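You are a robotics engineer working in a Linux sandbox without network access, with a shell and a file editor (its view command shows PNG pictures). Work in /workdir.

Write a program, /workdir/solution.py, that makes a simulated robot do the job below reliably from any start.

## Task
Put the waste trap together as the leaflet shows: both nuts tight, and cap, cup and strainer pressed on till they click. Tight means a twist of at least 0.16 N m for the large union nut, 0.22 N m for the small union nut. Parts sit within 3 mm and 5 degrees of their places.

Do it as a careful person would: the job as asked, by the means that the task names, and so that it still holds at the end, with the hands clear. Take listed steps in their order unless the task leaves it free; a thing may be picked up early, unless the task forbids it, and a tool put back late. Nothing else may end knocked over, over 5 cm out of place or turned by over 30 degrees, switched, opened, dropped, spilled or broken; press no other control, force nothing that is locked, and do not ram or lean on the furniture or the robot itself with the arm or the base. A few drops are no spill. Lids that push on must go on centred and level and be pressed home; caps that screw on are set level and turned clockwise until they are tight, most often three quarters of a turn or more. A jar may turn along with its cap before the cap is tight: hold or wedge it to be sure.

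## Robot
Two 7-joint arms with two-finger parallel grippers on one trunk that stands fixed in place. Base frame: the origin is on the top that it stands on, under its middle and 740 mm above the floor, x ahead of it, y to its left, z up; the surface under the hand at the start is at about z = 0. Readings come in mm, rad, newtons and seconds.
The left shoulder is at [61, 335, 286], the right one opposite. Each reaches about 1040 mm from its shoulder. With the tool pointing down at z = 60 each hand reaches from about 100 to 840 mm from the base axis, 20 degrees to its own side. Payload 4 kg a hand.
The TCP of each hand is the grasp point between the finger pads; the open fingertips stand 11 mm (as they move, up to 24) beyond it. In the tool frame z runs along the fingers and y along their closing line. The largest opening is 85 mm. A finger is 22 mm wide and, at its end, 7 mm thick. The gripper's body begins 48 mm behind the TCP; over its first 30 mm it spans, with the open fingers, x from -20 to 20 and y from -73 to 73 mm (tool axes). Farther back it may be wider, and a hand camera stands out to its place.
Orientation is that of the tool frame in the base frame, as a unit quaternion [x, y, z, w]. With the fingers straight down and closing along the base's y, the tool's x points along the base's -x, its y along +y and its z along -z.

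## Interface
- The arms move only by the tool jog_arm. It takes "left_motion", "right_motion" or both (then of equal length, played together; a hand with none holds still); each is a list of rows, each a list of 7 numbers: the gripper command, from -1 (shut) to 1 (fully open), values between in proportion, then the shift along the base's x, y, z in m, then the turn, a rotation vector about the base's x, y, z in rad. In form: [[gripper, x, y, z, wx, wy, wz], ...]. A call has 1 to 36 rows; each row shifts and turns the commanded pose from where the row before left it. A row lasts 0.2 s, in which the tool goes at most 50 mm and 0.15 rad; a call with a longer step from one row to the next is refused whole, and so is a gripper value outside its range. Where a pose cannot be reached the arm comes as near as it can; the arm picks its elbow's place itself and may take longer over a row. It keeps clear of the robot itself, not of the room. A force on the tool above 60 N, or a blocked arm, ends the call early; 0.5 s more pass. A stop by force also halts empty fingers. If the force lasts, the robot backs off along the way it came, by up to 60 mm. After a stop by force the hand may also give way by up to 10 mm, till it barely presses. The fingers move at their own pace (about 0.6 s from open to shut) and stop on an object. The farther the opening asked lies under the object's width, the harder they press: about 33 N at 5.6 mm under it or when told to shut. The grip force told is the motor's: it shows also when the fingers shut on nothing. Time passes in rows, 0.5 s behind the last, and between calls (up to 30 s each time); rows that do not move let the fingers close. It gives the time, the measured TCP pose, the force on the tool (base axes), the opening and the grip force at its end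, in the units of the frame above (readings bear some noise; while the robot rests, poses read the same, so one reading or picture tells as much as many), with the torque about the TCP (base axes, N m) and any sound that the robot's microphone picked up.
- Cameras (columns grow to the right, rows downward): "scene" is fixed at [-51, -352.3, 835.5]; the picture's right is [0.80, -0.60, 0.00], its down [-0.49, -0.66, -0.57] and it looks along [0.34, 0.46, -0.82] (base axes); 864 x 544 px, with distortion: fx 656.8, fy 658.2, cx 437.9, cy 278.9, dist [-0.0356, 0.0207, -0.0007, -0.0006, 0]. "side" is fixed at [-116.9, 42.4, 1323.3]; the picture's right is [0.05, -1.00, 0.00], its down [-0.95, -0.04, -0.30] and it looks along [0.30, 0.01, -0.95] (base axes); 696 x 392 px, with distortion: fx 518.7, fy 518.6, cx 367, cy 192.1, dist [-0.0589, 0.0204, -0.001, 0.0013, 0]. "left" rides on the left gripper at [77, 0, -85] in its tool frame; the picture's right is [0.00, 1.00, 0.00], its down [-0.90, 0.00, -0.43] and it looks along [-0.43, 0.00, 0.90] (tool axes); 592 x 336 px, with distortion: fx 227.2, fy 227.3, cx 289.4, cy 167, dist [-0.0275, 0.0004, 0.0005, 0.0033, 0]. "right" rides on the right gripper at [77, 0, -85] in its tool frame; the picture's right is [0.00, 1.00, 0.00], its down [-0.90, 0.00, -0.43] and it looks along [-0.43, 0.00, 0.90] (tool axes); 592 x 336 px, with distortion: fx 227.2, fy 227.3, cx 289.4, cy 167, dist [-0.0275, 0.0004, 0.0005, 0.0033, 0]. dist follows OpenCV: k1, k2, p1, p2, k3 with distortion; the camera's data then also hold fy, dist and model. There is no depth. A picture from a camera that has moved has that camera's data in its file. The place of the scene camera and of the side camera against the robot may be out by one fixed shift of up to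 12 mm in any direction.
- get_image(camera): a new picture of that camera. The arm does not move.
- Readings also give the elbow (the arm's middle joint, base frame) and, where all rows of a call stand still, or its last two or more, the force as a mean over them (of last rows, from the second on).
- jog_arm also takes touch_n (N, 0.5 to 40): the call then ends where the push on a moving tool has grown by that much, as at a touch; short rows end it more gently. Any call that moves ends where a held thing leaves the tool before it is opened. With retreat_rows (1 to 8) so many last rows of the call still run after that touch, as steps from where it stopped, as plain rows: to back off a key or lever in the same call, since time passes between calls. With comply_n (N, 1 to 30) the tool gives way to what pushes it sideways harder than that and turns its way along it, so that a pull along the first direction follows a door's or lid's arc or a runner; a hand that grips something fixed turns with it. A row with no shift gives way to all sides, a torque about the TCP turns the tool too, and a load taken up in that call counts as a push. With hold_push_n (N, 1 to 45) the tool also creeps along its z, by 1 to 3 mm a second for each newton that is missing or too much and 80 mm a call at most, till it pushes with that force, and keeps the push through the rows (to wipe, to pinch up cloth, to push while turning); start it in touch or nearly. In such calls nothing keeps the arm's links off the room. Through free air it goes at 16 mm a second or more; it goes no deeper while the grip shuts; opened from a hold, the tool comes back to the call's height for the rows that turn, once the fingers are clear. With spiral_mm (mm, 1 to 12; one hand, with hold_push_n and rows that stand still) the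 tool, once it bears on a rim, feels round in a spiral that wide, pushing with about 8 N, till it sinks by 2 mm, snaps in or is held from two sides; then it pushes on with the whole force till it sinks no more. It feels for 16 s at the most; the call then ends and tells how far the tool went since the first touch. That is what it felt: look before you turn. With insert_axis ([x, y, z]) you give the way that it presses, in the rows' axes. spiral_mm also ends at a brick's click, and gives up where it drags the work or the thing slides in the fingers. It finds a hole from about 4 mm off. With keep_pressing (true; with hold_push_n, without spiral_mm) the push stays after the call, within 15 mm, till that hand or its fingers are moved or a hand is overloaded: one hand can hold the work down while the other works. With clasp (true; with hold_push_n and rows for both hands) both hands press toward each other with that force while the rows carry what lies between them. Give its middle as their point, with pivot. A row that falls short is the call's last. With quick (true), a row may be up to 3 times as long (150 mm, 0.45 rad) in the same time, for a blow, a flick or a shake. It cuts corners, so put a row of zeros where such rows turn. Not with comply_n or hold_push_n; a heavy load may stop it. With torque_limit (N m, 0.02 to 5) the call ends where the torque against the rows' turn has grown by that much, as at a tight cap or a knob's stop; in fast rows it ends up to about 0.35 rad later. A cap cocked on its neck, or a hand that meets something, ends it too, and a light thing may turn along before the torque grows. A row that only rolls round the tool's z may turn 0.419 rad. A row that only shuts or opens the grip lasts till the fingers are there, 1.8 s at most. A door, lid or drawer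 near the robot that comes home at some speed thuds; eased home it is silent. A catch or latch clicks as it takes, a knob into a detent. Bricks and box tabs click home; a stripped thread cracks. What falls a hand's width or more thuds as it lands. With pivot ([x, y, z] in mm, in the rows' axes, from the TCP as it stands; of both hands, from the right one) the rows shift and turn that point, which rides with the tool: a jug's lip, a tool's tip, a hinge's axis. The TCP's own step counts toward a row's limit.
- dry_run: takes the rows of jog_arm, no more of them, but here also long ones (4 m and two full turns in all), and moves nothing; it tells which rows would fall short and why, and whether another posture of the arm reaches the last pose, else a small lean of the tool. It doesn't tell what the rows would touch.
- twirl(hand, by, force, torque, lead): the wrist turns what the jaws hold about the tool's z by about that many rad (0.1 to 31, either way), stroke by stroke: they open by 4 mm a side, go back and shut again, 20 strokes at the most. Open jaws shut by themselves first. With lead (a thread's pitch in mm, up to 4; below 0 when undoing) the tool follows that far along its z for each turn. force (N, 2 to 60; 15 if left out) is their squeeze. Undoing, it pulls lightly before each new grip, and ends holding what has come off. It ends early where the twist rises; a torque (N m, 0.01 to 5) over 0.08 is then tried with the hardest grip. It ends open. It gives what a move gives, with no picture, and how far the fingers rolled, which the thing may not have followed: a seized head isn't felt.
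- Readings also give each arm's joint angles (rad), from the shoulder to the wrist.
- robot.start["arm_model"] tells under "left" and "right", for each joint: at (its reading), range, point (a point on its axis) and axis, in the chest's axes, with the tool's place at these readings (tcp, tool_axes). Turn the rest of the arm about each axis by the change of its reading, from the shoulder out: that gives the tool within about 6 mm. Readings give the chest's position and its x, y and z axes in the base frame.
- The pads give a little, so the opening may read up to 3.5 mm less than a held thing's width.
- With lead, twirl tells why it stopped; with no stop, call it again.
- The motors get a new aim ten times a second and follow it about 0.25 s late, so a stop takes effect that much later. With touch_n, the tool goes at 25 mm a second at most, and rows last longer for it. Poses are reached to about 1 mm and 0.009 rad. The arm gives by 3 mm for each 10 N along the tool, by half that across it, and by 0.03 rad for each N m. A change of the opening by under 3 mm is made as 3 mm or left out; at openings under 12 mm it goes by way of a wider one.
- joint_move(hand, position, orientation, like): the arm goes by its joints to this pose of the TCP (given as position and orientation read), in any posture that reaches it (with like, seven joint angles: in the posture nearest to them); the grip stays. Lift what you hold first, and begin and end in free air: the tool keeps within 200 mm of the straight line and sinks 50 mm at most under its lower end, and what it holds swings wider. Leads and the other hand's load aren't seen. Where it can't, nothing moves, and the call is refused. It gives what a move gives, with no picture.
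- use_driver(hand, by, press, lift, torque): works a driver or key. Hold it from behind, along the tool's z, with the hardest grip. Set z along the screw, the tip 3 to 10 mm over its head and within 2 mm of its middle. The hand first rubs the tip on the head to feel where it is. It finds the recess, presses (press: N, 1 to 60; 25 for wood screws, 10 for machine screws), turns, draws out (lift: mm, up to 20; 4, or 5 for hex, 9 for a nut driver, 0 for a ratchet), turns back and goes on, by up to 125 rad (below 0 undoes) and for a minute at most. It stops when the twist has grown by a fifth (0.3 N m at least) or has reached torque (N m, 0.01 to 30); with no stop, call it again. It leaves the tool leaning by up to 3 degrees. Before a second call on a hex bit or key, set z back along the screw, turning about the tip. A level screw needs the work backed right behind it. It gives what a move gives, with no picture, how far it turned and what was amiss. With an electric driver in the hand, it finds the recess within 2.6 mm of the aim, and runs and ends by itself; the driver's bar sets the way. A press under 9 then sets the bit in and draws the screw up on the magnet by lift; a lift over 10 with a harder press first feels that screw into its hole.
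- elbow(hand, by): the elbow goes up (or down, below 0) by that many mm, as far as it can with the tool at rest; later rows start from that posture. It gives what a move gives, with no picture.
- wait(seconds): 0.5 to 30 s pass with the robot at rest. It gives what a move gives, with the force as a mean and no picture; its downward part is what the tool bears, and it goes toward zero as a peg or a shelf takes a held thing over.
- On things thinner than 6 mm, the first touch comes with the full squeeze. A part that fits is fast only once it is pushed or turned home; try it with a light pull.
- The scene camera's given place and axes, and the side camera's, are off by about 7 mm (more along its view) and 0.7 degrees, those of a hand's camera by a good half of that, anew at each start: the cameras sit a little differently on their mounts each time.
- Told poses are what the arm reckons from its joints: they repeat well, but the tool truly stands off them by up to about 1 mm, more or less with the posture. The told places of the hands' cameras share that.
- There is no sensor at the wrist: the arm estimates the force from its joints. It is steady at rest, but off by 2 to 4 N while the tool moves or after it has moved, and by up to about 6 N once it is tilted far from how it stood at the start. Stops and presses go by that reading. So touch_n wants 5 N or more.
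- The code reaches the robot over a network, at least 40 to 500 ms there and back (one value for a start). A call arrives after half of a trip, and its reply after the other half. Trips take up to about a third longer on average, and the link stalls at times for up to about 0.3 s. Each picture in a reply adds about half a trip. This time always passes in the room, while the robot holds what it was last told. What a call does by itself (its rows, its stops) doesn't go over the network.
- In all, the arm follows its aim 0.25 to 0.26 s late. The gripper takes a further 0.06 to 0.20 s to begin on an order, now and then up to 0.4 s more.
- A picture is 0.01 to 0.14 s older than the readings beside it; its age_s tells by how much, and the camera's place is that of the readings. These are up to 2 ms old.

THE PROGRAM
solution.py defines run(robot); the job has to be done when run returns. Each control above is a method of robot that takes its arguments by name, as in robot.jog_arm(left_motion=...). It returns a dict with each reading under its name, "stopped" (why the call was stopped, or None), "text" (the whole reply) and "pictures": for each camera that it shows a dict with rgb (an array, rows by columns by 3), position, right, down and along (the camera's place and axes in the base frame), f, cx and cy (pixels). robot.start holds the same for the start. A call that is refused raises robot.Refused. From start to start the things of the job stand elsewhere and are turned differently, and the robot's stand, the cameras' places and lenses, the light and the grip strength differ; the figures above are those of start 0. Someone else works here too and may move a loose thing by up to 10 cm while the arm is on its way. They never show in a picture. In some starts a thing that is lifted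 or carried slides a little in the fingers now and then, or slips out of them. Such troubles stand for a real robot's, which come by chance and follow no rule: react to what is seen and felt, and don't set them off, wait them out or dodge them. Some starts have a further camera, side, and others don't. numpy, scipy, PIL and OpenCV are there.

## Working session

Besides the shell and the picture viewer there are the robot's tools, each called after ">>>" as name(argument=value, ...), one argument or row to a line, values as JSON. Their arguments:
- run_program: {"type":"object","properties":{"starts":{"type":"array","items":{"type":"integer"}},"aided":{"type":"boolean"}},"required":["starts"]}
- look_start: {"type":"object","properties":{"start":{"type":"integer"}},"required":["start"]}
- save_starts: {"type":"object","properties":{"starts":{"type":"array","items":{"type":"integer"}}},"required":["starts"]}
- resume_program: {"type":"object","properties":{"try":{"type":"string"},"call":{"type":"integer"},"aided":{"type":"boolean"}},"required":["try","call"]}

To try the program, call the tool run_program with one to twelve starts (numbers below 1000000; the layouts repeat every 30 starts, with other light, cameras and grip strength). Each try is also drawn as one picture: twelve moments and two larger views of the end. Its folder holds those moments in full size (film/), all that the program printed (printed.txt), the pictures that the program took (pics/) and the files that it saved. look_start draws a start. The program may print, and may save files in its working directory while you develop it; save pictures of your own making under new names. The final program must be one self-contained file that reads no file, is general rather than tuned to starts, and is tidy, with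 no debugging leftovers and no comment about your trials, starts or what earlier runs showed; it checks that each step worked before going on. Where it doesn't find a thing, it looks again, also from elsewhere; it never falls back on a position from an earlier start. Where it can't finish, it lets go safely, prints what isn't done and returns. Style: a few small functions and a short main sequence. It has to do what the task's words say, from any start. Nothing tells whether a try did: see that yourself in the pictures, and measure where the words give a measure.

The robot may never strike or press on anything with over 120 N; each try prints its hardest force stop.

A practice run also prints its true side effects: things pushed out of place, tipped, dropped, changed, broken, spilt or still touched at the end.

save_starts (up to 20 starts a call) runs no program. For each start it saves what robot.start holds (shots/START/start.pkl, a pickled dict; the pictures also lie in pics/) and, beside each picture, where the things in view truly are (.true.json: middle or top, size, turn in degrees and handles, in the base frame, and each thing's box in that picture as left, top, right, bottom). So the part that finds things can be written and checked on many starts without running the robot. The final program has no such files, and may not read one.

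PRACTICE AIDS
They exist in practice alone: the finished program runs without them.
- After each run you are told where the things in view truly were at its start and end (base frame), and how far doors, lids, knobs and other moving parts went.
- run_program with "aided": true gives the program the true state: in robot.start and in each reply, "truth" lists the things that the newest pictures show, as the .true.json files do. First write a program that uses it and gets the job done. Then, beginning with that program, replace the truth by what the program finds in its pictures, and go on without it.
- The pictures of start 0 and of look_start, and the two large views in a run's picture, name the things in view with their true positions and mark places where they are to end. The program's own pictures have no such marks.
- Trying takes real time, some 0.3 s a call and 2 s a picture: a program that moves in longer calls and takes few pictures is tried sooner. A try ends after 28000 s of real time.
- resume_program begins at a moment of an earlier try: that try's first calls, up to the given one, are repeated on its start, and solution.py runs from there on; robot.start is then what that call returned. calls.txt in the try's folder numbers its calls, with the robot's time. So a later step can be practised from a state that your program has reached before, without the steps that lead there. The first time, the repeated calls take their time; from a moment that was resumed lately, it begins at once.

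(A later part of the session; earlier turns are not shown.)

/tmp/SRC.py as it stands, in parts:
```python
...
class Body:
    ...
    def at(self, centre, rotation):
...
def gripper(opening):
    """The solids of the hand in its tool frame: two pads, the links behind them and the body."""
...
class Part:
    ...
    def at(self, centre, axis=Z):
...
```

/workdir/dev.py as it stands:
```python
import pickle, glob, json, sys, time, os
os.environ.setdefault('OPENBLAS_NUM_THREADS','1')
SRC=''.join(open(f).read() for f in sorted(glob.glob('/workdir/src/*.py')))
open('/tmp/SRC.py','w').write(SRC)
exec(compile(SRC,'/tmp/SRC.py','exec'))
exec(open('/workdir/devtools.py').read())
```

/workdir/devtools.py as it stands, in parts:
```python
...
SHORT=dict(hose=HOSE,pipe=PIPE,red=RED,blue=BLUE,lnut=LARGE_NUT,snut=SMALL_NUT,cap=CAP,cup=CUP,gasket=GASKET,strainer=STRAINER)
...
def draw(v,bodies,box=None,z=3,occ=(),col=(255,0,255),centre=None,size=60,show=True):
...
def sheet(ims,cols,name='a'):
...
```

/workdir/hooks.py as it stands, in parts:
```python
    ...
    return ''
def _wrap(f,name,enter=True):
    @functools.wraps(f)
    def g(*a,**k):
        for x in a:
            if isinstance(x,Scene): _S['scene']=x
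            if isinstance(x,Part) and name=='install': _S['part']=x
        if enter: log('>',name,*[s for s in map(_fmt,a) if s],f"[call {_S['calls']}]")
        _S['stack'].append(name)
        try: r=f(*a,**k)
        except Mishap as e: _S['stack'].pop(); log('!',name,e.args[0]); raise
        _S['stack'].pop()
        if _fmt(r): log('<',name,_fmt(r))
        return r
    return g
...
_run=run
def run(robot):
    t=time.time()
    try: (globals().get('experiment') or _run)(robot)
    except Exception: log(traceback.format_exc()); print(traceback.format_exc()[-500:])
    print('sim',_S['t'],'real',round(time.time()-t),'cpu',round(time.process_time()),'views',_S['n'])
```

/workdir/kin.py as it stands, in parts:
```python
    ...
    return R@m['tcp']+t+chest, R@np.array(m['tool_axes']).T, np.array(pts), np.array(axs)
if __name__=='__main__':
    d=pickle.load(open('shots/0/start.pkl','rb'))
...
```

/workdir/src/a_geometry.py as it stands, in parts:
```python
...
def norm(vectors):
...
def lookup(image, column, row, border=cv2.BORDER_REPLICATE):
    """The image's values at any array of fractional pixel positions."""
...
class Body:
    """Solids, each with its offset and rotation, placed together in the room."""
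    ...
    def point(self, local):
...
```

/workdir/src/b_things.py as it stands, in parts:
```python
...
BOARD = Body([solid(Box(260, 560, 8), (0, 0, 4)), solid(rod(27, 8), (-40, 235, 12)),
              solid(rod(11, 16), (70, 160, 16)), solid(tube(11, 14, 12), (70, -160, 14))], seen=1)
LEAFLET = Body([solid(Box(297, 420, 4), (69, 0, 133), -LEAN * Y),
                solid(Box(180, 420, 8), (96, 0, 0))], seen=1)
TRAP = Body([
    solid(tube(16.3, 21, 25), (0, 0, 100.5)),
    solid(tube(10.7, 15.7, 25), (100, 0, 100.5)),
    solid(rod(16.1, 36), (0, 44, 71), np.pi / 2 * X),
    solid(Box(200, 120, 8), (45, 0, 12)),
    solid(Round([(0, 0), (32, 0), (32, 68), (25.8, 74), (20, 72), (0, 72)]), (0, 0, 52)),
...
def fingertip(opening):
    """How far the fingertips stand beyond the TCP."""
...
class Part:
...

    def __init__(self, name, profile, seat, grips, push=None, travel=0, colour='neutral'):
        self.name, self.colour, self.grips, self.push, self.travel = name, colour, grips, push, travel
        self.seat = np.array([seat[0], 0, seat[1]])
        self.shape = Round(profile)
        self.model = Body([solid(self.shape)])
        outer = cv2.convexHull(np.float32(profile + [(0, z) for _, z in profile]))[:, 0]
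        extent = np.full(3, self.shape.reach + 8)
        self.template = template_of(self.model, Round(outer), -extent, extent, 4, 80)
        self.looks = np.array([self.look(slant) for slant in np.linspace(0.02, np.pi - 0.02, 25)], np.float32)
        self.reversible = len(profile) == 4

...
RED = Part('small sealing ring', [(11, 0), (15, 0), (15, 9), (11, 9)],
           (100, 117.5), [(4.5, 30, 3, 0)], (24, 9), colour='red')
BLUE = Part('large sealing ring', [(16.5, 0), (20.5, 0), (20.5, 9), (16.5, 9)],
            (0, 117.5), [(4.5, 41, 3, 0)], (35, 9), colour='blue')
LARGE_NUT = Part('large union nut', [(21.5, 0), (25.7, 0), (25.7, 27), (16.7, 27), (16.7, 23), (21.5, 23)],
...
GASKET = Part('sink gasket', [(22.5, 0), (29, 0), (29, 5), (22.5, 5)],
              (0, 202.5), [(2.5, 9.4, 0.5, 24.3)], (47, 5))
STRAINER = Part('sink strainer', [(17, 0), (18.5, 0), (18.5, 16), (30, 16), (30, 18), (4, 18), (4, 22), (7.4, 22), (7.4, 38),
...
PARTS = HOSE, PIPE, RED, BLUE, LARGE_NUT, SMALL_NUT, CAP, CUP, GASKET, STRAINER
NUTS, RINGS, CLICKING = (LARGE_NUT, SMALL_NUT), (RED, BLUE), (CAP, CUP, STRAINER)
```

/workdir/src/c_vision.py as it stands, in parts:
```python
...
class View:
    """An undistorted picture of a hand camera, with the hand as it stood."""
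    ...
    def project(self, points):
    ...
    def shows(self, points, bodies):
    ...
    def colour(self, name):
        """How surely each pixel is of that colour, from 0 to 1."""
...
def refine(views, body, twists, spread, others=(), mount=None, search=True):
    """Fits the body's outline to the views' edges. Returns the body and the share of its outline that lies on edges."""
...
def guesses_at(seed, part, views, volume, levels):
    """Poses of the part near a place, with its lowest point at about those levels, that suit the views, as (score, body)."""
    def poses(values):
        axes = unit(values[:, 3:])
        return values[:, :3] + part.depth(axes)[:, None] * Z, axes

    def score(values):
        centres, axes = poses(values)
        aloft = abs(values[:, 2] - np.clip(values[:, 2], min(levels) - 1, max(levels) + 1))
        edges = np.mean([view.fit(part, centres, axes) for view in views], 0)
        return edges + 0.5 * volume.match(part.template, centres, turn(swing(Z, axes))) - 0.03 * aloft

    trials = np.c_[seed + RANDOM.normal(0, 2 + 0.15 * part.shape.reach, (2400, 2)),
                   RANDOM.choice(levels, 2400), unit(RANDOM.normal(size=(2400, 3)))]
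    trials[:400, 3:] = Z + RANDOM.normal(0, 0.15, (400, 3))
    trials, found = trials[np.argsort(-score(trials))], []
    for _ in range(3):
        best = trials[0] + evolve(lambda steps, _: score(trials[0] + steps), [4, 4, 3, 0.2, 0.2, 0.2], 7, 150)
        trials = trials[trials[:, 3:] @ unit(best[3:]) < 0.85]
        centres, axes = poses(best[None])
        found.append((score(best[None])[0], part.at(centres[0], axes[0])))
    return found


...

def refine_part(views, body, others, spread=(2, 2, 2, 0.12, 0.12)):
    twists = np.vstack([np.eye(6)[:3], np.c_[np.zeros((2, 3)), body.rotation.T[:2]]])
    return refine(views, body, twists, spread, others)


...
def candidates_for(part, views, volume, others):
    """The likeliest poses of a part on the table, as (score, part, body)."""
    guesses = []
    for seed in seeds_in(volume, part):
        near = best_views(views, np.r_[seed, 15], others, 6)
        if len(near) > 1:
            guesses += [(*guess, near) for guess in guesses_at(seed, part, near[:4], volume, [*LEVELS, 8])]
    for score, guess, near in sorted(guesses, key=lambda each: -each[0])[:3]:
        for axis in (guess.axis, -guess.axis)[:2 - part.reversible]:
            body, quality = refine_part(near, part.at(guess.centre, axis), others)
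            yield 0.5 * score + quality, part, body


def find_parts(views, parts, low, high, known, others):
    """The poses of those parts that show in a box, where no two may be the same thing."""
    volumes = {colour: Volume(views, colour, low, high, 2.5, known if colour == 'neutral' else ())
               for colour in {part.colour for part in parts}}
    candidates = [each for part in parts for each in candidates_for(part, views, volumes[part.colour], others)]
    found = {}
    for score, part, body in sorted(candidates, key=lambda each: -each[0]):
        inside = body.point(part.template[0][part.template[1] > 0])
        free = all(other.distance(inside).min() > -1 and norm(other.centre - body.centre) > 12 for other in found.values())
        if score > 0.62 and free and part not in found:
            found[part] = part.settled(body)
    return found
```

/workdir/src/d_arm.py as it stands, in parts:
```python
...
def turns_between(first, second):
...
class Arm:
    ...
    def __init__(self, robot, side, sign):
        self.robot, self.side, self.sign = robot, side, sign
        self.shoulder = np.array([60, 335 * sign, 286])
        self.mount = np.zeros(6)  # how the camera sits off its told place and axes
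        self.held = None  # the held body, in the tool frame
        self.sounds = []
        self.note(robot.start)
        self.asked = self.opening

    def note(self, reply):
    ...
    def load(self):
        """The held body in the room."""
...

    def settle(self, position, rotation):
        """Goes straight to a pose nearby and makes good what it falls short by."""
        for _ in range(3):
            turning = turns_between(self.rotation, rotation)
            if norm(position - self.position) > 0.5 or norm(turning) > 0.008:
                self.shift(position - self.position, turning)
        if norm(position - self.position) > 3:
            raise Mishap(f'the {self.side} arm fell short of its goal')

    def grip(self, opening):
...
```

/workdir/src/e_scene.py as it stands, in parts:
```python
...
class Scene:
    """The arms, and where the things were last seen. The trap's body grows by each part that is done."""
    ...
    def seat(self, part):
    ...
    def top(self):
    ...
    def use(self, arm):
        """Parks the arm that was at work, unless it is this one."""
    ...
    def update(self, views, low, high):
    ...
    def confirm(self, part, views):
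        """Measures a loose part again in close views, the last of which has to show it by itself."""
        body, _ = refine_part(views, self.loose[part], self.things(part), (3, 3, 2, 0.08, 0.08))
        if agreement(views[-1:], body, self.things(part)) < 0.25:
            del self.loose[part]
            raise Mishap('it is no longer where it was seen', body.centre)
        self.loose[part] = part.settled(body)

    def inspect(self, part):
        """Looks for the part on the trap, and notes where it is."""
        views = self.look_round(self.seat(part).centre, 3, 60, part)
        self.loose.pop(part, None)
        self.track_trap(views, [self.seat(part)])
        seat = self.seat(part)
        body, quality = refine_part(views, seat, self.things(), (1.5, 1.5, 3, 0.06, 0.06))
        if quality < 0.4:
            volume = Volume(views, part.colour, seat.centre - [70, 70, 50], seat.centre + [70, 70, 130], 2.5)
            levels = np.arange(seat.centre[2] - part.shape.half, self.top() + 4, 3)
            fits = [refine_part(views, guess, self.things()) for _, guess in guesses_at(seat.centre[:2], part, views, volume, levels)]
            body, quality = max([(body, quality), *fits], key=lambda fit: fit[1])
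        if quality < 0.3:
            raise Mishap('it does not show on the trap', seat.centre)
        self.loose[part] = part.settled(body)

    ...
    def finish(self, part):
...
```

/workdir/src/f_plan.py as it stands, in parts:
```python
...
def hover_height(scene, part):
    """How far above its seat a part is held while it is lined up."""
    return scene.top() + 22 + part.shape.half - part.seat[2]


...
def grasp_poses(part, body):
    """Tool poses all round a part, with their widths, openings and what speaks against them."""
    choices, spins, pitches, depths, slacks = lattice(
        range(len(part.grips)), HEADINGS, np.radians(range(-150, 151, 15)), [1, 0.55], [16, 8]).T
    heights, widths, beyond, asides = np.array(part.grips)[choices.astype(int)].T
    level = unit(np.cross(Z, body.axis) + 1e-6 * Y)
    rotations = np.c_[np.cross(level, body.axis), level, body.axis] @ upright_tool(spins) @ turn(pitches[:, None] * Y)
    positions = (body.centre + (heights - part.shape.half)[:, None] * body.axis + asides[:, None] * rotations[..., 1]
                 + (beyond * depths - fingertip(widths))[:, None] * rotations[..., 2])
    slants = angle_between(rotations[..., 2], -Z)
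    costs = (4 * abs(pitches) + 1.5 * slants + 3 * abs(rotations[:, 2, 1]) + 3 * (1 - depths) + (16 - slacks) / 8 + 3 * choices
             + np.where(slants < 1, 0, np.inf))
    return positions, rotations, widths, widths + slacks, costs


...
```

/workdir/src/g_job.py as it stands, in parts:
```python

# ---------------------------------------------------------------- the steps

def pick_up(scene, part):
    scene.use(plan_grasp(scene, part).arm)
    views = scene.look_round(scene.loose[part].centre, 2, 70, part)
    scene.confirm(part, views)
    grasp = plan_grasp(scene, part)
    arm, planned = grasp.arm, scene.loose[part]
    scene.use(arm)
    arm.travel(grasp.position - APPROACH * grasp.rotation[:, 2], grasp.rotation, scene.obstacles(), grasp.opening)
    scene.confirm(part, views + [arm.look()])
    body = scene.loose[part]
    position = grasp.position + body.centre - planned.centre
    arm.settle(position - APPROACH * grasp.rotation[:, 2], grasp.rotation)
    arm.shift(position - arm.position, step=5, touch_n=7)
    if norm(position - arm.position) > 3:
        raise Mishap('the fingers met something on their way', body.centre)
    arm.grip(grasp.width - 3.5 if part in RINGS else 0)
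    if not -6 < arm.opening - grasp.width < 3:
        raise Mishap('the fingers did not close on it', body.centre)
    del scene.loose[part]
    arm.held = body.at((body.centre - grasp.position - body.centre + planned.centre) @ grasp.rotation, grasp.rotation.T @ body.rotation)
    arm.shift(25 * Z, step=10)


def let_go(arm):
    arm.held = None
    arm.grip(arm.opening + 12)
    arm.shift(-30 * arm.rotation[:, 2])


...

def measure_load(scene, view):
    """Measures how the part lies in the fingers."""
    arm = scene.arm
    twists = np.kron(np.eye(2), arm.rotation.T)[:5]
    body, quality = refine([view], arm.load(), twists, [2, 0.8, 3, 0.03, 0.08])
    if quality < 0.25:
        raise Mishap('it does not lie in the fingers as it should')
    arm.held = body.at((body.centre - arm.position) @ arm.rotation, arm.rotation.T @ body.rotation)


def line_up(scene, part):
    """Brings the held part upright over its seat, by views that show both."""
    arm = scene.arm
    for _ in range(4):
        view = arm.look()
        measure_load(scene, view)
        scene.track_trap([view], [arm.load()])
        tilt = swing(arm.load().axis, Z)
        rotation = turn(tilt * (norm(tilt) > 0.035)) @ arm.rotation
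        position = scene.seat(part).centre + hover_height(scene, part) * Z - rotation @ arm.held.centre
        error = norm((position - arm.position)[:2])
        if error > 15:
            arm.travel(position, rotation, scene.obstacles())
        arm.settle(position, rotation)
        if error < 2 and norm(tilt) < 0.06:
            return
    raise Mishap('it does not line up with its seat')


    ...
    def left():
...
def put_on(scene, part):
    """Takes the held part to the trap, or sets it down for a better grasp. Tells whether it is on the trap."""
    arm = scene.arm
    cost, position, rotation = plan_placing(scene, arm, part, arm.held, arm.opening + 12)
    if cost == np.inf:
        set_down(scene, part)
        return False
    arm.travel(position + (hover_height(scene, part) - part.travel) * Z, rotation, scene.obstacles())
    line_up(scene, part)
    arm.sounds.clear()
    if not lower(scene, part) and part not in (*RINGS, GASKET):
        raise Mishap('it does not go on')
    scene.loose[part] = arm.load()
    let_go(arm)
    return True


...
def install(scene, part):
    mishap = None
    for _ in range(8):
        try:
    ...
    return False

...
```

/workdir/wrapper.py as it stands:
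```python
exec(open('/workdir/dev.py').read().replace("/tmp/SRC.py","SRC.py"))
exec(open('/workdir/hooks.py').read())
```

```bash
cd /workdir; cat > lg <<'E'
#!/bin/bash
# lg RUN FROM TO
awk -v a=$2 -v b=$3 '$1+0>=a && $1+0<=b' runs/$1/log.txt | sed "s/('trap', array(\(.*\)), \(.*\))/T\1 \2/; s/  */ /g; s/the force on the tool changed by as much as was asked/TOUCH/; s/the commanded pose is now the measured one/SYNC/" | cut -c1-${4:-190}
E
chmod +x lg; ./lg 026_start30 234 300 | head -40; grep -h "commanded pose now lies" runs/0*/printed.txt runs/026_start30/log.txt | cut -c60-420 | head -3
cat > vw.py <<'E'
from dev import *
def read(run):
    f=open(f'/workdir/runs/{run}/views.pkl','rb'); V={}; F=[]; M={'left':np.zeros(6),'right':np.zeros(6)}
    while True:
        try: x=pickle.load(f)
        except Exception: break
        if x[0]=='fit': F.append(x[1:]); continue
        d=x[1]; V[d['n']]=d; M[d['side']][:]=d['mount']
    class L(dict):
        def __missing__(s,n):
            d=V[n]; v=View(d['pic'],M[d['side']],Body(gripper(d['w']),d['P'],d['R'])); v.__dict__.update(n=n,tag=d['tag'],part=d['part'],truth=d['truth'],side=d['side'],w=d['w']); return v
    return L(),V,F
if __name__=='__main__':
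    L,V,F=read(sys.argv[1]); ims=[]
    for n in map(int,sys.argv[2:]):
        v=L[n]; B=[]
        for ns,st,part,k,c,R,q in F:
            if n in ns and k==1 and part and 'survey' not in st: B=[SHORT[part].model.at(c,R)]
        ims.append(draw(v,B,box=(146,20,300,260),z=1.7)); cv2.putText(ims[-1],str(n),(5,20),0,.7,(0,255,255),2)
    sheet(ims,min(3,len(ims)))
E
python vw.py 026_start30 23 30 33 36 37 38
```

```text
 234.6 . r [272.3 100.5 220.2] f [-0.2 0.4 -1.6] w 26.8 0.0 q3 -0.5 q7 0.2 
 234.6 > line_up red [call 103]
 234.6 view 38 ([402.0, -149.0, 13.0], 0) T[280.9, 1.3, 0. ] 95.0
 234.6 refine v[38] solids 1 <[271.8 103.1 195.4] t7.7> d[-0.5 2.5 -3.8] rot[ 7.4 -0.1 0. ] q 0.26 
 234.6 > track_trap [call 104]
 234.6 refine v[38] solids 9 <[281.1 1.3 0. ] t0.0> d[-0.2 0.9 0. ] rot[0. 0. 0.1] q 0.40 
 236.3 . r [273.4 101.1 224.6] f [-1.1 -0.1 -1.2] w 26.8 0.1 q3 -0.5 q7 0.2 
 237.2 . r [272.5 101.7 224.3] f [-0.8 0.5 -1.2] w 26.8 0.0 q3 -0.5 q7 0.2 
 237.2 view 39 ([402.0, -149.0, 13.0], 0) T[280.9, 1.3, 0. ] 95.0
 237.2 refine v[39] solids 1 <[272.9 100.9 199.4] t2.4> d[ 0.9 -0.1 -0. ] rot[ 2.2 0.7 -0.1] q 0.25 
 237.2 > track_trap [call 107]
 237.2 refine v[39] solids 9 <[281.1 1.1 0. ] t0.0> d[-0. -0.2 0. ] rot[ 0. 0. -0.1] q 0.42 
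 238.7 . r [270.9 103.4 224.7] f [-1.5 -0.3 -0.5] w 26.8 0.1 q3 -0.5 q7 0.2 
 239.7 . r [271.8 101.9 223.4] f [-1.5 -0.3 -0.5] w 26.8 0.0 q3 -0.5 q7 0.2 
 240.6 . r [271.8 103.2 224.7] f [-1.2 0.1 -0.8] w 26.8 0.0 q3 -0.5 q7 0.2 
 240.6 > lower red [call 110]
 244.8 . r [271.7 103.2 141.4] f [-2.1 0.2 -0.2] w 26.8 0.0 q3 -0.4 q7 0.1 
 244.8 < lower True
 246.0 . r [271.8 103.2 141.7] f [-2.1 0.2 -0.2] w 38.8 0.0 q3 -0.4 q7 0.1 
 247.2 . r [271.2 107.5 171.6] f [-1.1 0.1 -1.2] w 38.8 0.1 q3 -0.4 q7 0.1 
 247.2 < put_on True
 247.2 > inspect red [call 113]
 248.8 . r [272.5 40.9 177.4] f [-0.9 0.5 -1.1] w 84.8 0.1 q3 -0.5 q7 0.3 
 248.8 view 40 ([402.0, -149.0, 13.0], 0) T[280.9, 1.3, 0. ] 95.0
 253.1 . r [306.9 100.9 176.3] f [ 0.1 1.4 -0.6] w 84.8 0.0 q3 -0.1 q7 -1.1 
 253.1 view 41 ([402.0, -149.0, 13.0], 0) T[280.9, 1.3, 0. ] 95.0
 259.4 . r [237.6 100.5 178. ] f [ 0. 0.1 -0.8] w 84.8 0.1 q3 -0.9 q7 1.4 
 259.4 view 42 ([402.0, -149.0, 13.0], 0) T[280.9, 1.3, 0. ] 95.0
 259.4 > track_trap [call 119]
 259.4 refine v[40, 41, 42] solids 9 <[280.9 0.4 0. ] t0.0> d[-0.2 -0.7 0. ] rot[ 0. 0. -0.2] q 0.43 
 259.4 refine v[40, 41, 42] solids 1 <[272.5 101. 113.8] t2.5> d[ 0.1 1. -3.7] rot[ 1.4 -2. 0. ] q 0.45 
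 259.4 < offset (1.04, -3.71, 0.04)
 259.4 < seated False
 259.4 > advance red [call 119]
 259.4 < offset (1.04, -3.71, 0.04)
 259.4 < engaged True
 259.4 > press red [call 119]
 262.5 . r [271.9 100. 209.9] f [-0.7 -0.4 -0.6] w 24.4 0.0 q3 -0.8 q7 1.1 
 263.4 . r [273. 99.7 208.6] f [-1.1 -0.3 -0.6] w 24.4 0.0 q3 -0.8 q7 1.1 
 264.4 . r [272.2 100.4 210. ] f [-1.1 -0.2 -1.2] w 24.4 0.2 q3 -0.8 q7 1.1 
0.23] w 41.6 41.6 ["stopped in row 2 (right hand): the force on the tool changed by as much as was asked; the commanded pose now lies on the row's line, as far along as the tool got"]
.8 42.2 q3 -0.3 q7 0.6 ["stopped in row 10 (right hand): the force on the tool changed by as much as was asked; the commanded pose now lies on the row's line, as far along as the tool g"]
.0 41.8 q3 0.1 q7 -0.9 ["stopped in row 21 (right hand): the force on the tool changed by as much as was asked; the commanded pose now lies on the row's line, as far along as the tool g"]
```

View /workdir/v/a.png

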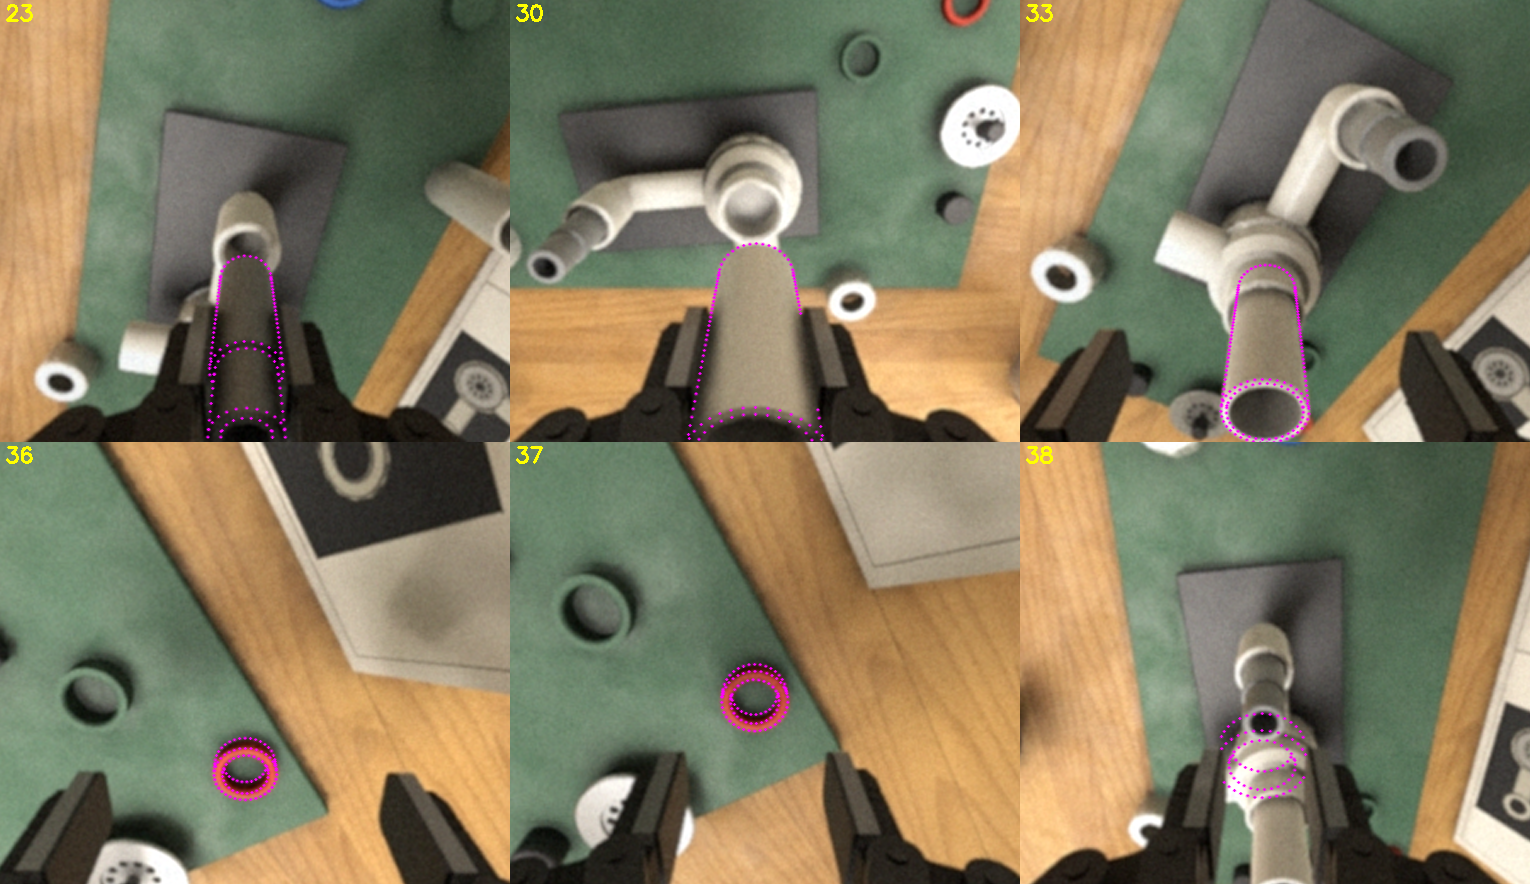

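```bash
cd /workdir; grep -h -i "red\|blue" runs/006_start0/printed.txt | cut -c1-200; for r in 010 011 012 013; do echo == $r; cut -c1-170 runs/${r}_start30/printed.txt | head -24; ls runs/${r}_start30/pics | grep png | tr '\n' ' '; done
```

```text
pipe at 13.1 [432.2 135.2 156.3] f [ 0.9 -1.6 -1.9] m [0.13 0.08 0.09] w 48.4 0.1 ['right hand out of reach, approached as far as the arm can: row 3 (row 3: the arm would meet the other arm; short by 
blue at 56.1 [289.6 239.6  34.1] f [-0.2  0.4  0.4] m [-0.05 -0.14  0.  ] w 56.9 0.0 ['stops so far: 2']
blue light 57.4 [290.1 239.6  34.5] f [-0.4  0.4  0.8] m [-0.01 -0.19  0.02] w 39.4 1.7 ['stops so far: 2']
blue shut 58.7 [289.3 240.4  36.4] f [-0.2  0.2  2.7] m [ 0.   -0.08  0.03] w 19.1 32.8 ['stops so far: 2']
blue up 60.4 [289.2 239.  223.2] f [ 0.   1.1 -0.3] m [ 0.01 -0.04  0.13] w 19.1 32.4 ['stops so far: 2']
red at 83.4 [ 400.8 -147.9   32.7] f [-0.2  1.1  1. ] m [-0.07 -0.16  0.21] w 46.0 0.0 ['stops so far: 2']
red light 85.1 [ 401.4 -148.4   33.1] f [-0.5  1.   1.3] m [-0.06 -0.17  0.21] w 28.5 0.2 ['stops so far: 2']
red shut 86.6 [ 401.6 -147.9   33.5] f [-0.1  2.1  3.2] m [-0.01 -0.17  0.18] w 14.4 32.4 ['stops so far: 2']
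red up 88.3 [ 401.4 -148.5  219.5] f [-0.6  1.2  0.4] m [-0.17 -0.09  0.07] w 14.4 32.8 ['stops so far: 2']
strainer up 217.5 [ 318.1 -173.1  211.8] f [-0.3  0.6  0.3] m [ 0.05 -0.14  0.05] w 0.0 27.0 ['stops so far: 2', 'stopped in row 5 (right hand): the held thing left the tool; the commanded pose is now
== 010
red2 80.2 [ 401.5 -147.9   31.9] f [-0.1 -0.4 -2.1] m [ 0.01 -0.19  0.01] w 28.0 1.2 
red5 81.7 [ 401.5 -147.9   32. ] f [-0.1 -0.3 -1.8] m [ 0.02 -0.13  0.03] w 24.8 1.1 
red8 83.2 [ 401.3 -147.8   32.3] f [-0.4  0.  -1.1] m [ 0.15 -0.15  0.02] w 22.0 2.6 
red11 84.9 [ 401.9 -147.5   32.6] f [-0.2  0.1 -1.8] m [ 0.18 -0.15 -0.13] w 20.0 4.1 
red14 86.5 [ 401.9 -147.6   32.7] f [-0.2 -0.8 -1.8] m [ 0.26 -0.24 -0.13] w 17.6 6.5 
red17 88.0 [ 401.9 -147.5   32.9] f [ 0.2 -0.7 -1.4] m [ 0.32 -0.07  0.05] w 16.0 12.5 
red11 89.8 [ 401.8 -147.5   32.5] f [-0.2 -0.3 -1.4] m [ 0.17 -0.14 -0.07] w 18.4 5.3 
red8 91.3 [ 401.8 -147.4   32.5] f [-0.3 -0.2 -2.1] m [ 0.17 -0.15 -0.07] w 22.8 1.7 
red5 92.7 [ 401.8 -147.5   32.5] f [-0.3 -0.2 -2. ] m [ 0.18 -0.13 -0.07] w 26.0 0.7 
red2 94.1 [ 401.8 -147.4   32.4] f [-0.2 -0.3 -1.9] m [ 0.18 -0.12 -0.07] w 29.2 1.1 
up 96.6 [ 401.9 -147.4   34.6] f [-0.3 -0.9 -1.8] m [ 0.12 -0.22  0.07] w 25.2 1.0 
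   truth red ([403.0, -148.0, 13.0], [30.0, 30.0, 9.0], 0, -169.0)
up 98.2 [ 401.7 -147.5   36.8] f [-0.3 -0.8 -2.2] m [ 0.07 -0.03 -0.03] w 25.2 1.7 
   truth red ([403.0, -148.0, 13.0], [30.0, 30.0, 9.0], 0, -169.0)
up 99.5 [ 401.8 -147.4   38.8] f [-1.1 -0.6 -1.1] m [ 0.12 -0.22  0.06] w 24.8 0.5 
   truth red ([403.0, -148.0, 13.0], [30.0, 30.0, 9.0], 0, -169.0)
up 100.9 [ 401.8 -147.3   40.7] f [-0.9  0.1 -0.9] m [ 0.12 -0.14  0.07] w 24.4 0.1 
   truth red ([403.0, -148.0, 13.0], [30.0, 30.0, 9.0], 0, -169.0)
blue2 111.9 [289.8 240.7  31.9] f [ 0.   0.4 -0.8] m [-0.11 -0.22  0.13] w 39.6 0.7 
blue5 113.4 [289.9 240.7  32. ] f [ 0.   0.3 -0.9] m [-0.09 -0.18  0.12] w 36.0 1.3 
blue8 115.3 [289.8 240.6  31.9] f [-0.2  0.2 -0.6] m [-0.06 -0.17  0.08] w 33.2 0.3 
blue11 116.9 [289.8 240.6  31.9] f [-0.2  0.2 -1. ] m [-0.01 -0.3   0.1 ] w 30.4 1.1 
blue14 118.4 [289.6 240.9  32. ] f [-0.5  0.3 -1.1] m [ 0.16 -0.02  0.08] w 27.2 1.9 
blue17 120.8 [289.8 240.9  32.4] f [-0.1 -0.4  0.9] m [0.17 0.02 0.02] w 24.4 3.7 
078_right.png 084_right.png 086_right.png 088_right.png 091_right.png 093_right.png 095_right.png 101_right.png 105_right.png 107_right.png 109_right.png 111_right.png 119_right.png 121_right.png 124_right.png 126_right.png 128_right.png 131_right.png 136_right.png 140_right.png 142_right.png 144_right.png 146_right.png == 011
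red shut 81.5 [ 401.4 -147.5   40.9] f [-0.6 -0.4  7.1] m [ 0.09  0.17 -0.15] w 16.0 1.1 
red up 84.7 [ 401.3 -148.6  270.1] f [-0.2 -0.2 -1.9] m [ 0.02 -0.18  0.02] w 15.6 0.0 
   truth red ([402.0, -147.0, 13.0], [30.0, 30.0, 9.0], 0, -172.0)
   truth red ([402.0, -147.0, 13.0], [30.0, 30.0, 9.0], 0, -172.0)
   truth red ([402.0, -147.0, 13.0], [30.0, 30.0, 9.0], 0, -172.0)
2.8 [ 1.  -0.6 -0.4] 15.6 | 0.8 [ 1.4 -0.3 -0.7] 15.6 | -0.5 [ 2.1 -0.3 -0.9] 15.6 | -1.3 [ 1.9 -0.7 -1.1] 15.6 | -3.4 [ 1.3 -0.3 -0.7] 15.6 | -4.7 [ 1.1 -0.3 -0.3] 15.6 
   truth red ([402.0, -147.0, 13.0], [30.0, 30.0, 9.0], 0, -172.0)
open 101.9 [272.2  99.1 189.7] f [-0.3 -0.7  0. ] m [ 0.06 -0.05  0.03] w 35.6 0.0 
   truth red ([402.0, -147.0, 13.0], [30.0, 30.0, 9.0], 0, -172.0)
   truth red ([402.0, -147.0, 13.0], [30.0, 30.0, 9.0], 0, -172.0)
blue shut 110.7 [290.5 240.1  40.8] f [ 0.5 -0.7  3.5] m [ 0.3  -0.06  0.04] w 20.4 0.0 
blue up 114.6 [290.7 239.8 269.6] f [-1.2  2.1 -0.8] m [-0.23 -0.16 -0.05] w 20.8 0.1 
   truth blue ([290.0, 239.0, 13.0], [41.0, 41.0, 9.0], 0, -90.0)
   truth blue ([290.0, 239.0, 13.0], [41.0, 41.0, 9.0], 0, -90.0)
   truth blue ([290.0, 239.0, 13.0], [41.0, 41.0, 9.0], 0, -90.0)
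3.2 [ 0.2  1.1 -0.5] 20.8 | 1.8 [ 0.4  0.8 -0.6] 20.8 | 0.3 [ 0.4  0.7 -0.5] 20.8 | -1.9 [-0.3  0.8  0.3] 20.8 | -2.9 [-0.4  0.5 -0.3] 20.8 | -4.3 [-0.2  0.  -0.4] 20.8 |
   truth blue ([290.0, 239.0, 13.0], [41.0, 41.0, 9.0], 0, -90.0)
open 131.2 [281.9  -0.4 196.7] f [-0.6  0.3 -0.7] m [ 0.06 -0.12  0.16] w 46.8 0.1 
   truth blue ([290.0, 239.0, 13.0], [41.0, 41.0, 9.0], 0, -90.0)
   truth blue ([290.0, 239.0, 13.0], [41.0, 41.0, 9.0], 0, -90.0)
078_right.png 088_right.png 090_right.png 092_right.png 105_right.png 109_right.png 111_right.png 121_right.png 123_right.png 125_right.png 137_right.png 140_right.png 142_right.png == 012
red shut 81.3 [ 401.5 -147.1   35.3] f [-0.4 -0.7  1.7] m [ 0.08  0.03 -0.08] w 14.4 41.5 
red up 84.3 [ 401.7 -147.6  269. ] f [-0.2 -0.1 -2.2] m [ 0.13 -0.16  0.  ] w 14.4 41.9 
   truth red ([402.0, -148.0, 246.0], [30.0, 30.0, 9.0], 0, -175.0)
   truth red ([272.0, 99.0, 216.0], [30.0, 30.0, 9.0], 0, -175.0)
   truth red ([272.0, 100.0, 173.0], [30.0, 30.0, 9.0], 0, -174.0)
1.6 3.8 [-0.6 -0.3 -0.6] 14.4 | 0.3 2.5 [-0.8 -0.7  0. ] 14.4 | 0.3 2.5 [-0.8 -1.5  3.8] 14.4 | 0.3 2.5 [-0.8 -1.9  5.8] 14.4 | 0.3 2.5 [-1.5 -2.1  9.4] 14.4 | 
   truth red ([273.0, 100.0, 171.0], [30.0, 30.0, 9.0], 0, -174.0)
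open 96.9 [272.2 100.2 193.1] f [-0.7 -1.  -0.2] m [ 0.19 -0.22  0.12] w 36.4 0.0 
   truth red ([272.0, 100.0, 159.0], [30.0, 30.0, 9.0], 23, -176.0)
   truth red ([272.0, 100.0, 118.0], [30.0, 30.0, 9.0], 0, -177.0)
blue shut 106.5 [290.1 239.9  33.4] f [ 0.1 -0.3  1. ] m [-0.07 -0.06 -0.06] w 19.2 38.3 
blue up 109.8 [289.7 239.8 268.6] f [-0.5  0.2 -1.4] m [-0.03 -0.2   0.15] w 19.2 39.1 
   truth blue ([290.0, 239.0, 248.0], [41.0, 41.0, 9.0], 1, -90.0)
   truth blue ([281.0, 0.0, 217.0], [41.0, 41.0, 9.0], 1, -90.0)
   truth blue ([281.0, -1.0, 181.0], [41.0, 41.0, 9.0], 1, -90.0)
1.1 2.2 [-1.   1.  -0.7] 19.2 | -0.2 0.9 [-1.2  0.3 -0.2] 19.2 | -0.6 0.5 [-1.1 -0.3  2.1] 19.2 | -0.7 0.4 [-1.4 -1.4  6.8] 19.2 | 
   truth blue ([281.0, 0.0, 178.0], [41.0, 41.0, 9.0], 1, -90.0)
open 121.0 [281.5   0.  197.3] f [-0.5 -0.1 -0.2] m [-0.08 -0.19  0.19] w 47.2 0.0 
   truth blue ([281.0, -1.0, 172.0], [41.0, 41.0, 9.0], 18, -88.0)
   truth blue ([281.0, -1.0, 171.0], [41.0, 41.0, 9.0], 18, -88.0)
078_right.png 088_right.png 090_right.png 092_right.png 099_right.png 103_right.png 105_right.png 115_right.png 117_right.png 120_right.png 125_right.png 129_right.png 131_right.png == 013
13.1 [-0.4 -0.4 -0.5] | 11.0 [-0.8 -0.1 -0.2] | 8.7 [-0.7  0.7 -0.1] | 6.7 [-1.8  0.5 -0.7] | 4.6 [-1.3  0.7 -0.4] | 2.5 [-0.8  0.1 -1. ] | 0.6 [-1.5  0.6 -0.9] | -0.9 [-
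 137.7 [281.4   0.3 166.6] f [ 0.6  0.6 -0.6] m [-0.11 -0.07  0.14] w 34.8 0.1 
   truth blue ([282.0, 1.0, 118.0], [41.0, 41.0, 9.0], 0, -80.0)
   truth blue ([282.0, 1.0, 118.0], [41.0, 41.0, 9.0], 0, -80.0)
lnut shut 150.2 [215.7 239.8  38. ] f [-0.7  1.  -0.5] m [-0.05 -0.08  0.15] w 52.8 41.5 
lnut up 153.4 [215.4 239.5 269.3] f [-0.3 -0.7 -1.9] m [ 0.28 -0.14  0.06] w 52.8 41.7 
   truth lnut ([281.0, 0.0, 172.0], [53.0, 53.0, 27.0], 0, -90.0)
-16.1 [-0.3  0.3 -1.3] | -17.3 [-0.4  0.5 -1.5] | -18.7 [-0.9  0.7 -1.7] | -20.8 [-0.6  0.1 -1.8] | -21.8 [-0.7  0.4 -1.8] | -24.0 [-0.2  0.8 -1.9] | -25.3 [-0.5  0.7 -1.
 173.5 [281.9  -0.4 145.8] f [-0.7  0.7 -1.5] m [-0.05 -0.11  0.11] w 52.8 41.5 
1.3 [-0.4  0.3 -1.5] | -0.8 [ 0.   0.1 -1.2] | -1.8 [-0.3 -0.5 -1.9] | -3.7 [-0.1 -0.5 -2. ] | -5.1 [-0.3 -0.4 -1.8] | -6.2 [-1.2  1.3 -1.6] | -8.2 [ 0.1  0.3 -1.5] | -8.
   truth lnut ([281.0, 0.0, 119.0], [53.0, 53.0, 27.0], 0, -90.0)
   truth trap ([276.0, 45.0, 61.0], [200.0, 122.0, 105.0], 0, 95.0)
132_right.png 148_right.png 150_right.png 153_right.png 166_right.png 195_right.png 
```

```bash
cd /workdir; python - <<'E'
import cv2,numpy as np
ims=[cv2.resize(cv2.imread(f'runs/012_start30/pics/{n}_right.png')[110:270,210:370],None,fx=3,fy=3,interpolation=cv2.INTER_CUBIC) for n in ('090','099','103','117','125','129')]
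cv2.imwrite('v/a.png',np.vstack([np.hstack(ims[:3]),np.hstack(ims[3:])]))
E
```

```text
(no output)
```

View /workdir/v/a.png

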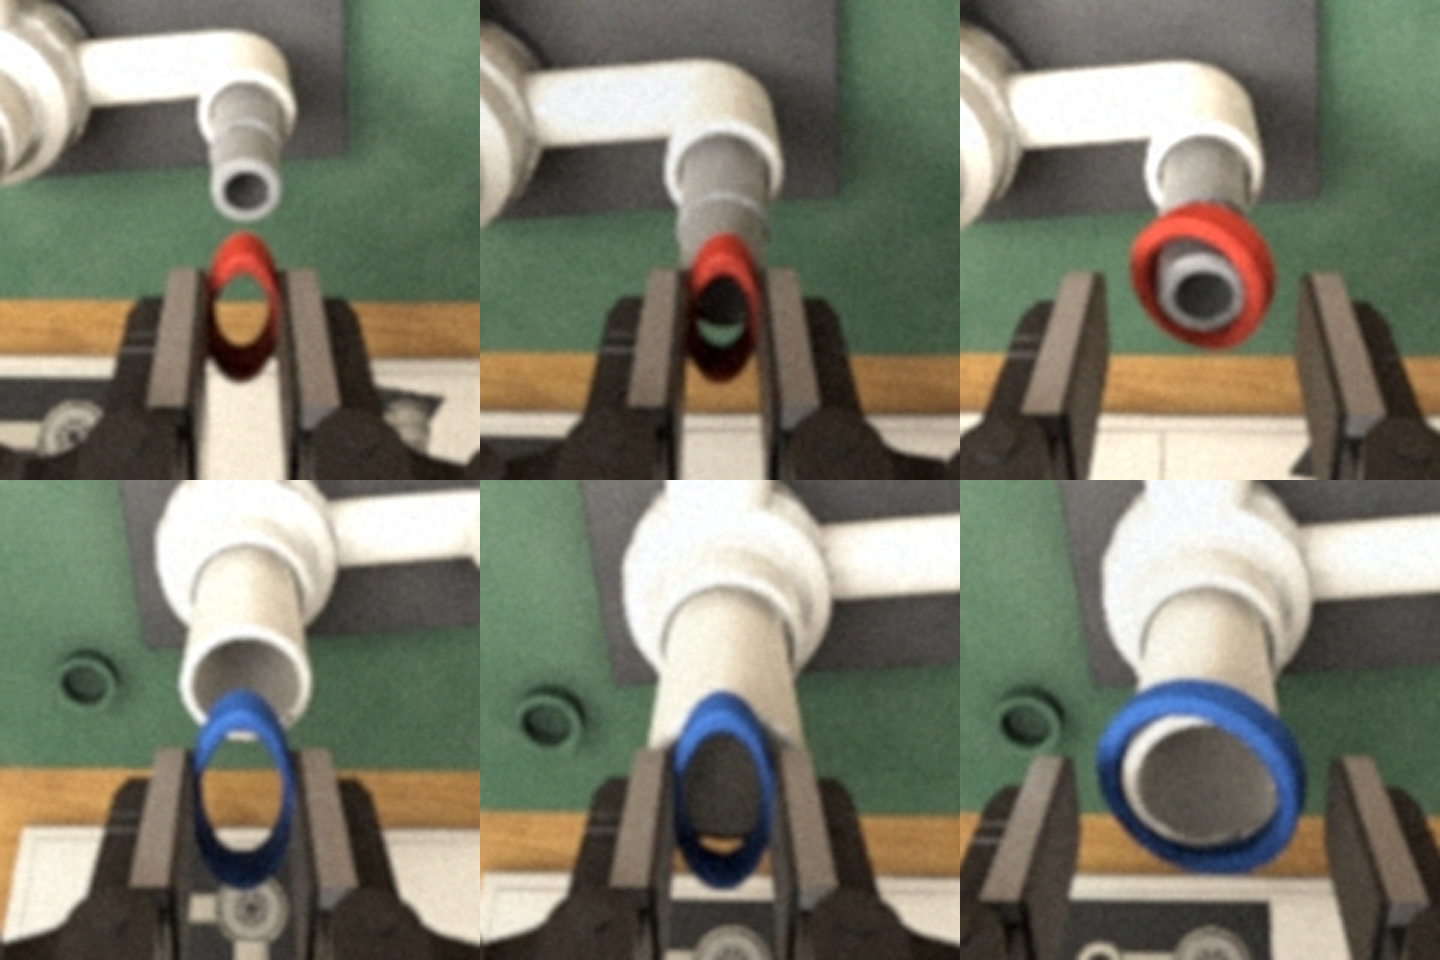

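```bash
cd /workdir; python - <<'E'
def sub(p,*pairs):
    s=open(p).read()
    for a,b in pairs:
        assert a in s,(p,a)
        s=s.replace(a,b)
    open(p,'w').write(s)
open('ed.py','w').write('''def sub(p,*pairs):
    s=open(p).read()
    for a,b in pairs:
        assert a in s,(p,a)
        s=s.replace(a,b)
    open(p,'w').write(s)
''')
sub('src/b_things.py',
("push=None, travel=0, colour='neutral'):\n","push=None, travel=0, colour='neutral', squash=1):\n"),
("        self.seat = np","        self.squash = squash\n        self.seat = np"),
("(24, 9), colour='red')","(24, 9), 53, 'red', 0.48)"),("(35, 9), colour='blue')","(35, 9), 60, 'blue', 0.47)"),
("(0, 202.5), [(2.5, 9.4, 0.5, 24.3)], (47, 5))","(0, 202.5), [(2.5, 9.4, 0.5, 24.3)], (47, 5), 1)"))
sub('src/f_plan.py',("fingertip(widths))","fingertip(widths * part.squash))"))
sub('src/d_arm.py',
('''        for _ in range(3):
            turning = turns_between(self.rotation, rotation)
            if norm(position - self.position) > 0.5 or norm(turning) > 0.008:
                self.shift(position - self.position, turning)
''','''        for _ in range(4):
            shift, turning = position - self.position, turns_between(self.rotation, rotation)
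            if norm(shift * [1, 1, 0.4]) > tolerance or norm(turning) > 0.012:
                self.shift(shift * (1 if norm(shift) > 2 else 0.7), turning)
'''),("def settle(self, position, rotation):","def settle(self, position, rotation, tolerance=1):"),
("        self.asked = self.opening\n","        self.asked = self.loose_opening = self.opening\n"))
sub('src/c_vision.py',
('''    return refine(views, body, twists, spread, others)
''','''    body, quality = refine(views, body, twists, spread, others)
    return body, quality * min(1, 2 * coloured(views, part, body, others))


def coloured(views, part, body, others):
    """The share of a part that shows in its colour."""
    inside, shares = body.point(part.inside), [0]
    for view in views:
        pixels = view.project(inside[view.shows(inside, others)])
        shares.extend(lookup(view.colour(part.colour), *pixels.T))
    return np.mean(shares)
'''),("def refine_part(views, body,","def refine_part(views, part, body,"),("refine_part(near, part.at","refine_part(near, part, part.at"),
("body.point(part.template[0][part.template[1] > 0])","body.point(part.inside)"))
sub('src/b_things.py',("        self.looks =","        self.inside = self.template[0][self.template[1] > 0]\n        self.looks ="))
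sub('src/e_scene.py',("refine_part(views, self.loose","refine_part(views, part, self.loose"),("refine_part(views, seat,","refine_part(views, part, seat,"),("refine_part(views, guess,","refine_part(views, part, guess,"))
sub('src/g_job.py',
("    arm.grip(grasp.width - 3.5 if part in RINGS else 0)\n    if not -6 < arm.opening - grasp.width < 3:","    arm.grip(0)\n    arm.loose_opening = grasp.width + 12\n    if abs(arm.opening - grasp.width * part.squash) > 4:"),
("arm.grip(arm.opening + 12)","arm.grip(max(arm.opening, arm.loose_opening))"),
("arm.opening + 12","arm.loose_opening"),
("        measure_load(scene, view)\n","        if part not in RINGS:\n            measure_load(scene, view)\n"),
('''    for _ in range(3):
        arm.shift(-(left() + 1.5) * Z, step=5, touch_n=6)
''','''    if part in (*RINGS, GASKET):
        above = scene.seat(part).centre + (part.travel + 6) * Z
        arm.shift(-(left() - 6) * Z, step=5, touch_n=6)
        arm.settle(arm.position + above - arm.load().centre, arm.rotation, 0.6)
        arm.shift(-10 * Z, step=2, touch_n=4)
        return True
    for _ in range(3):
        arm.shift(-(left() + 1.5) * Z, step=5, touch_n=6)
'''),(" and part not in (*RINGS, GASKET):",":"),
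("    return scene.top() + 22","    return scene.top() + 22") if 0 else ("def run(robot):","def run(robot):"))
sub('hooks.py',("            if isinstance(x,Part) and name=='install': _S['part']=x\n","""            if isinstance(x,Part) and name=='install': _S['part']=x; _save(_S['scene'],x)
"""),
("def _wrap(","""def _save(sc,part):
    pose=lambda b:(b.centre,b.rotation)
    pickle.dump(dict(trap=pose(sc.trap),props=[pose(b) for b in sc.props],loose={NAME[p]:pose(b) for p,b in sc.loose.items()},done=[NAME[p] for p in sc.done],mounts=[a.mount for a in sc.arms],arm=sc.arms.index(sc.arm)),open(f'state_{NAME[part]}.pkl','wb'))
def restore(robot,run,name):
    d=pickle.load(open(f'/workdir/runs/{run}/state_{name}.pkl','rb')); robot.start=robot.wait(seconds=0.5); sc=Scene(robot)
    sc.trap=TRAP.at(*d['trap']); sc.props=[B.at(*x) for B,x in zip((BOARD,LEAFLET),d['props'])]; sc.arm=sc.arms[d['arm']]
    for a,m in zip(sc.arms,d['mounts']): a.mount[:]=m
    for n in d['done']: sc.loose[SHORT[n]]=0; sc.finish(SHORT[n])
    sc.loose={SHORT[n]:SHORT[n].model.at(*x) for n,x in d['loose'].items()}
    return sc
def resume(robot,run,name,last='strainer'):
    sc=restore(robot,run,name)
    for p in PARTS[PARTS.index(SHORT[name]):PARTS.index(SHORT[last])+1]:
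        if not install(sc,p): break
    sc.use(None); print('done',[NAME[p] for p in sc.done])
def _wrap("""))
sub('src/g_job.py',("for _ in range(8):","for _ in range(TRIES):"),("# ---------------------------------------------------------------- the steps\n","# ---------------------------------------------------------------- the steps\n\nTRIES = 8\n\n"))
E
cat wrapper.py > solution.py; echo "TRIES=4" >> solution.py
```

```text
(no output)
```

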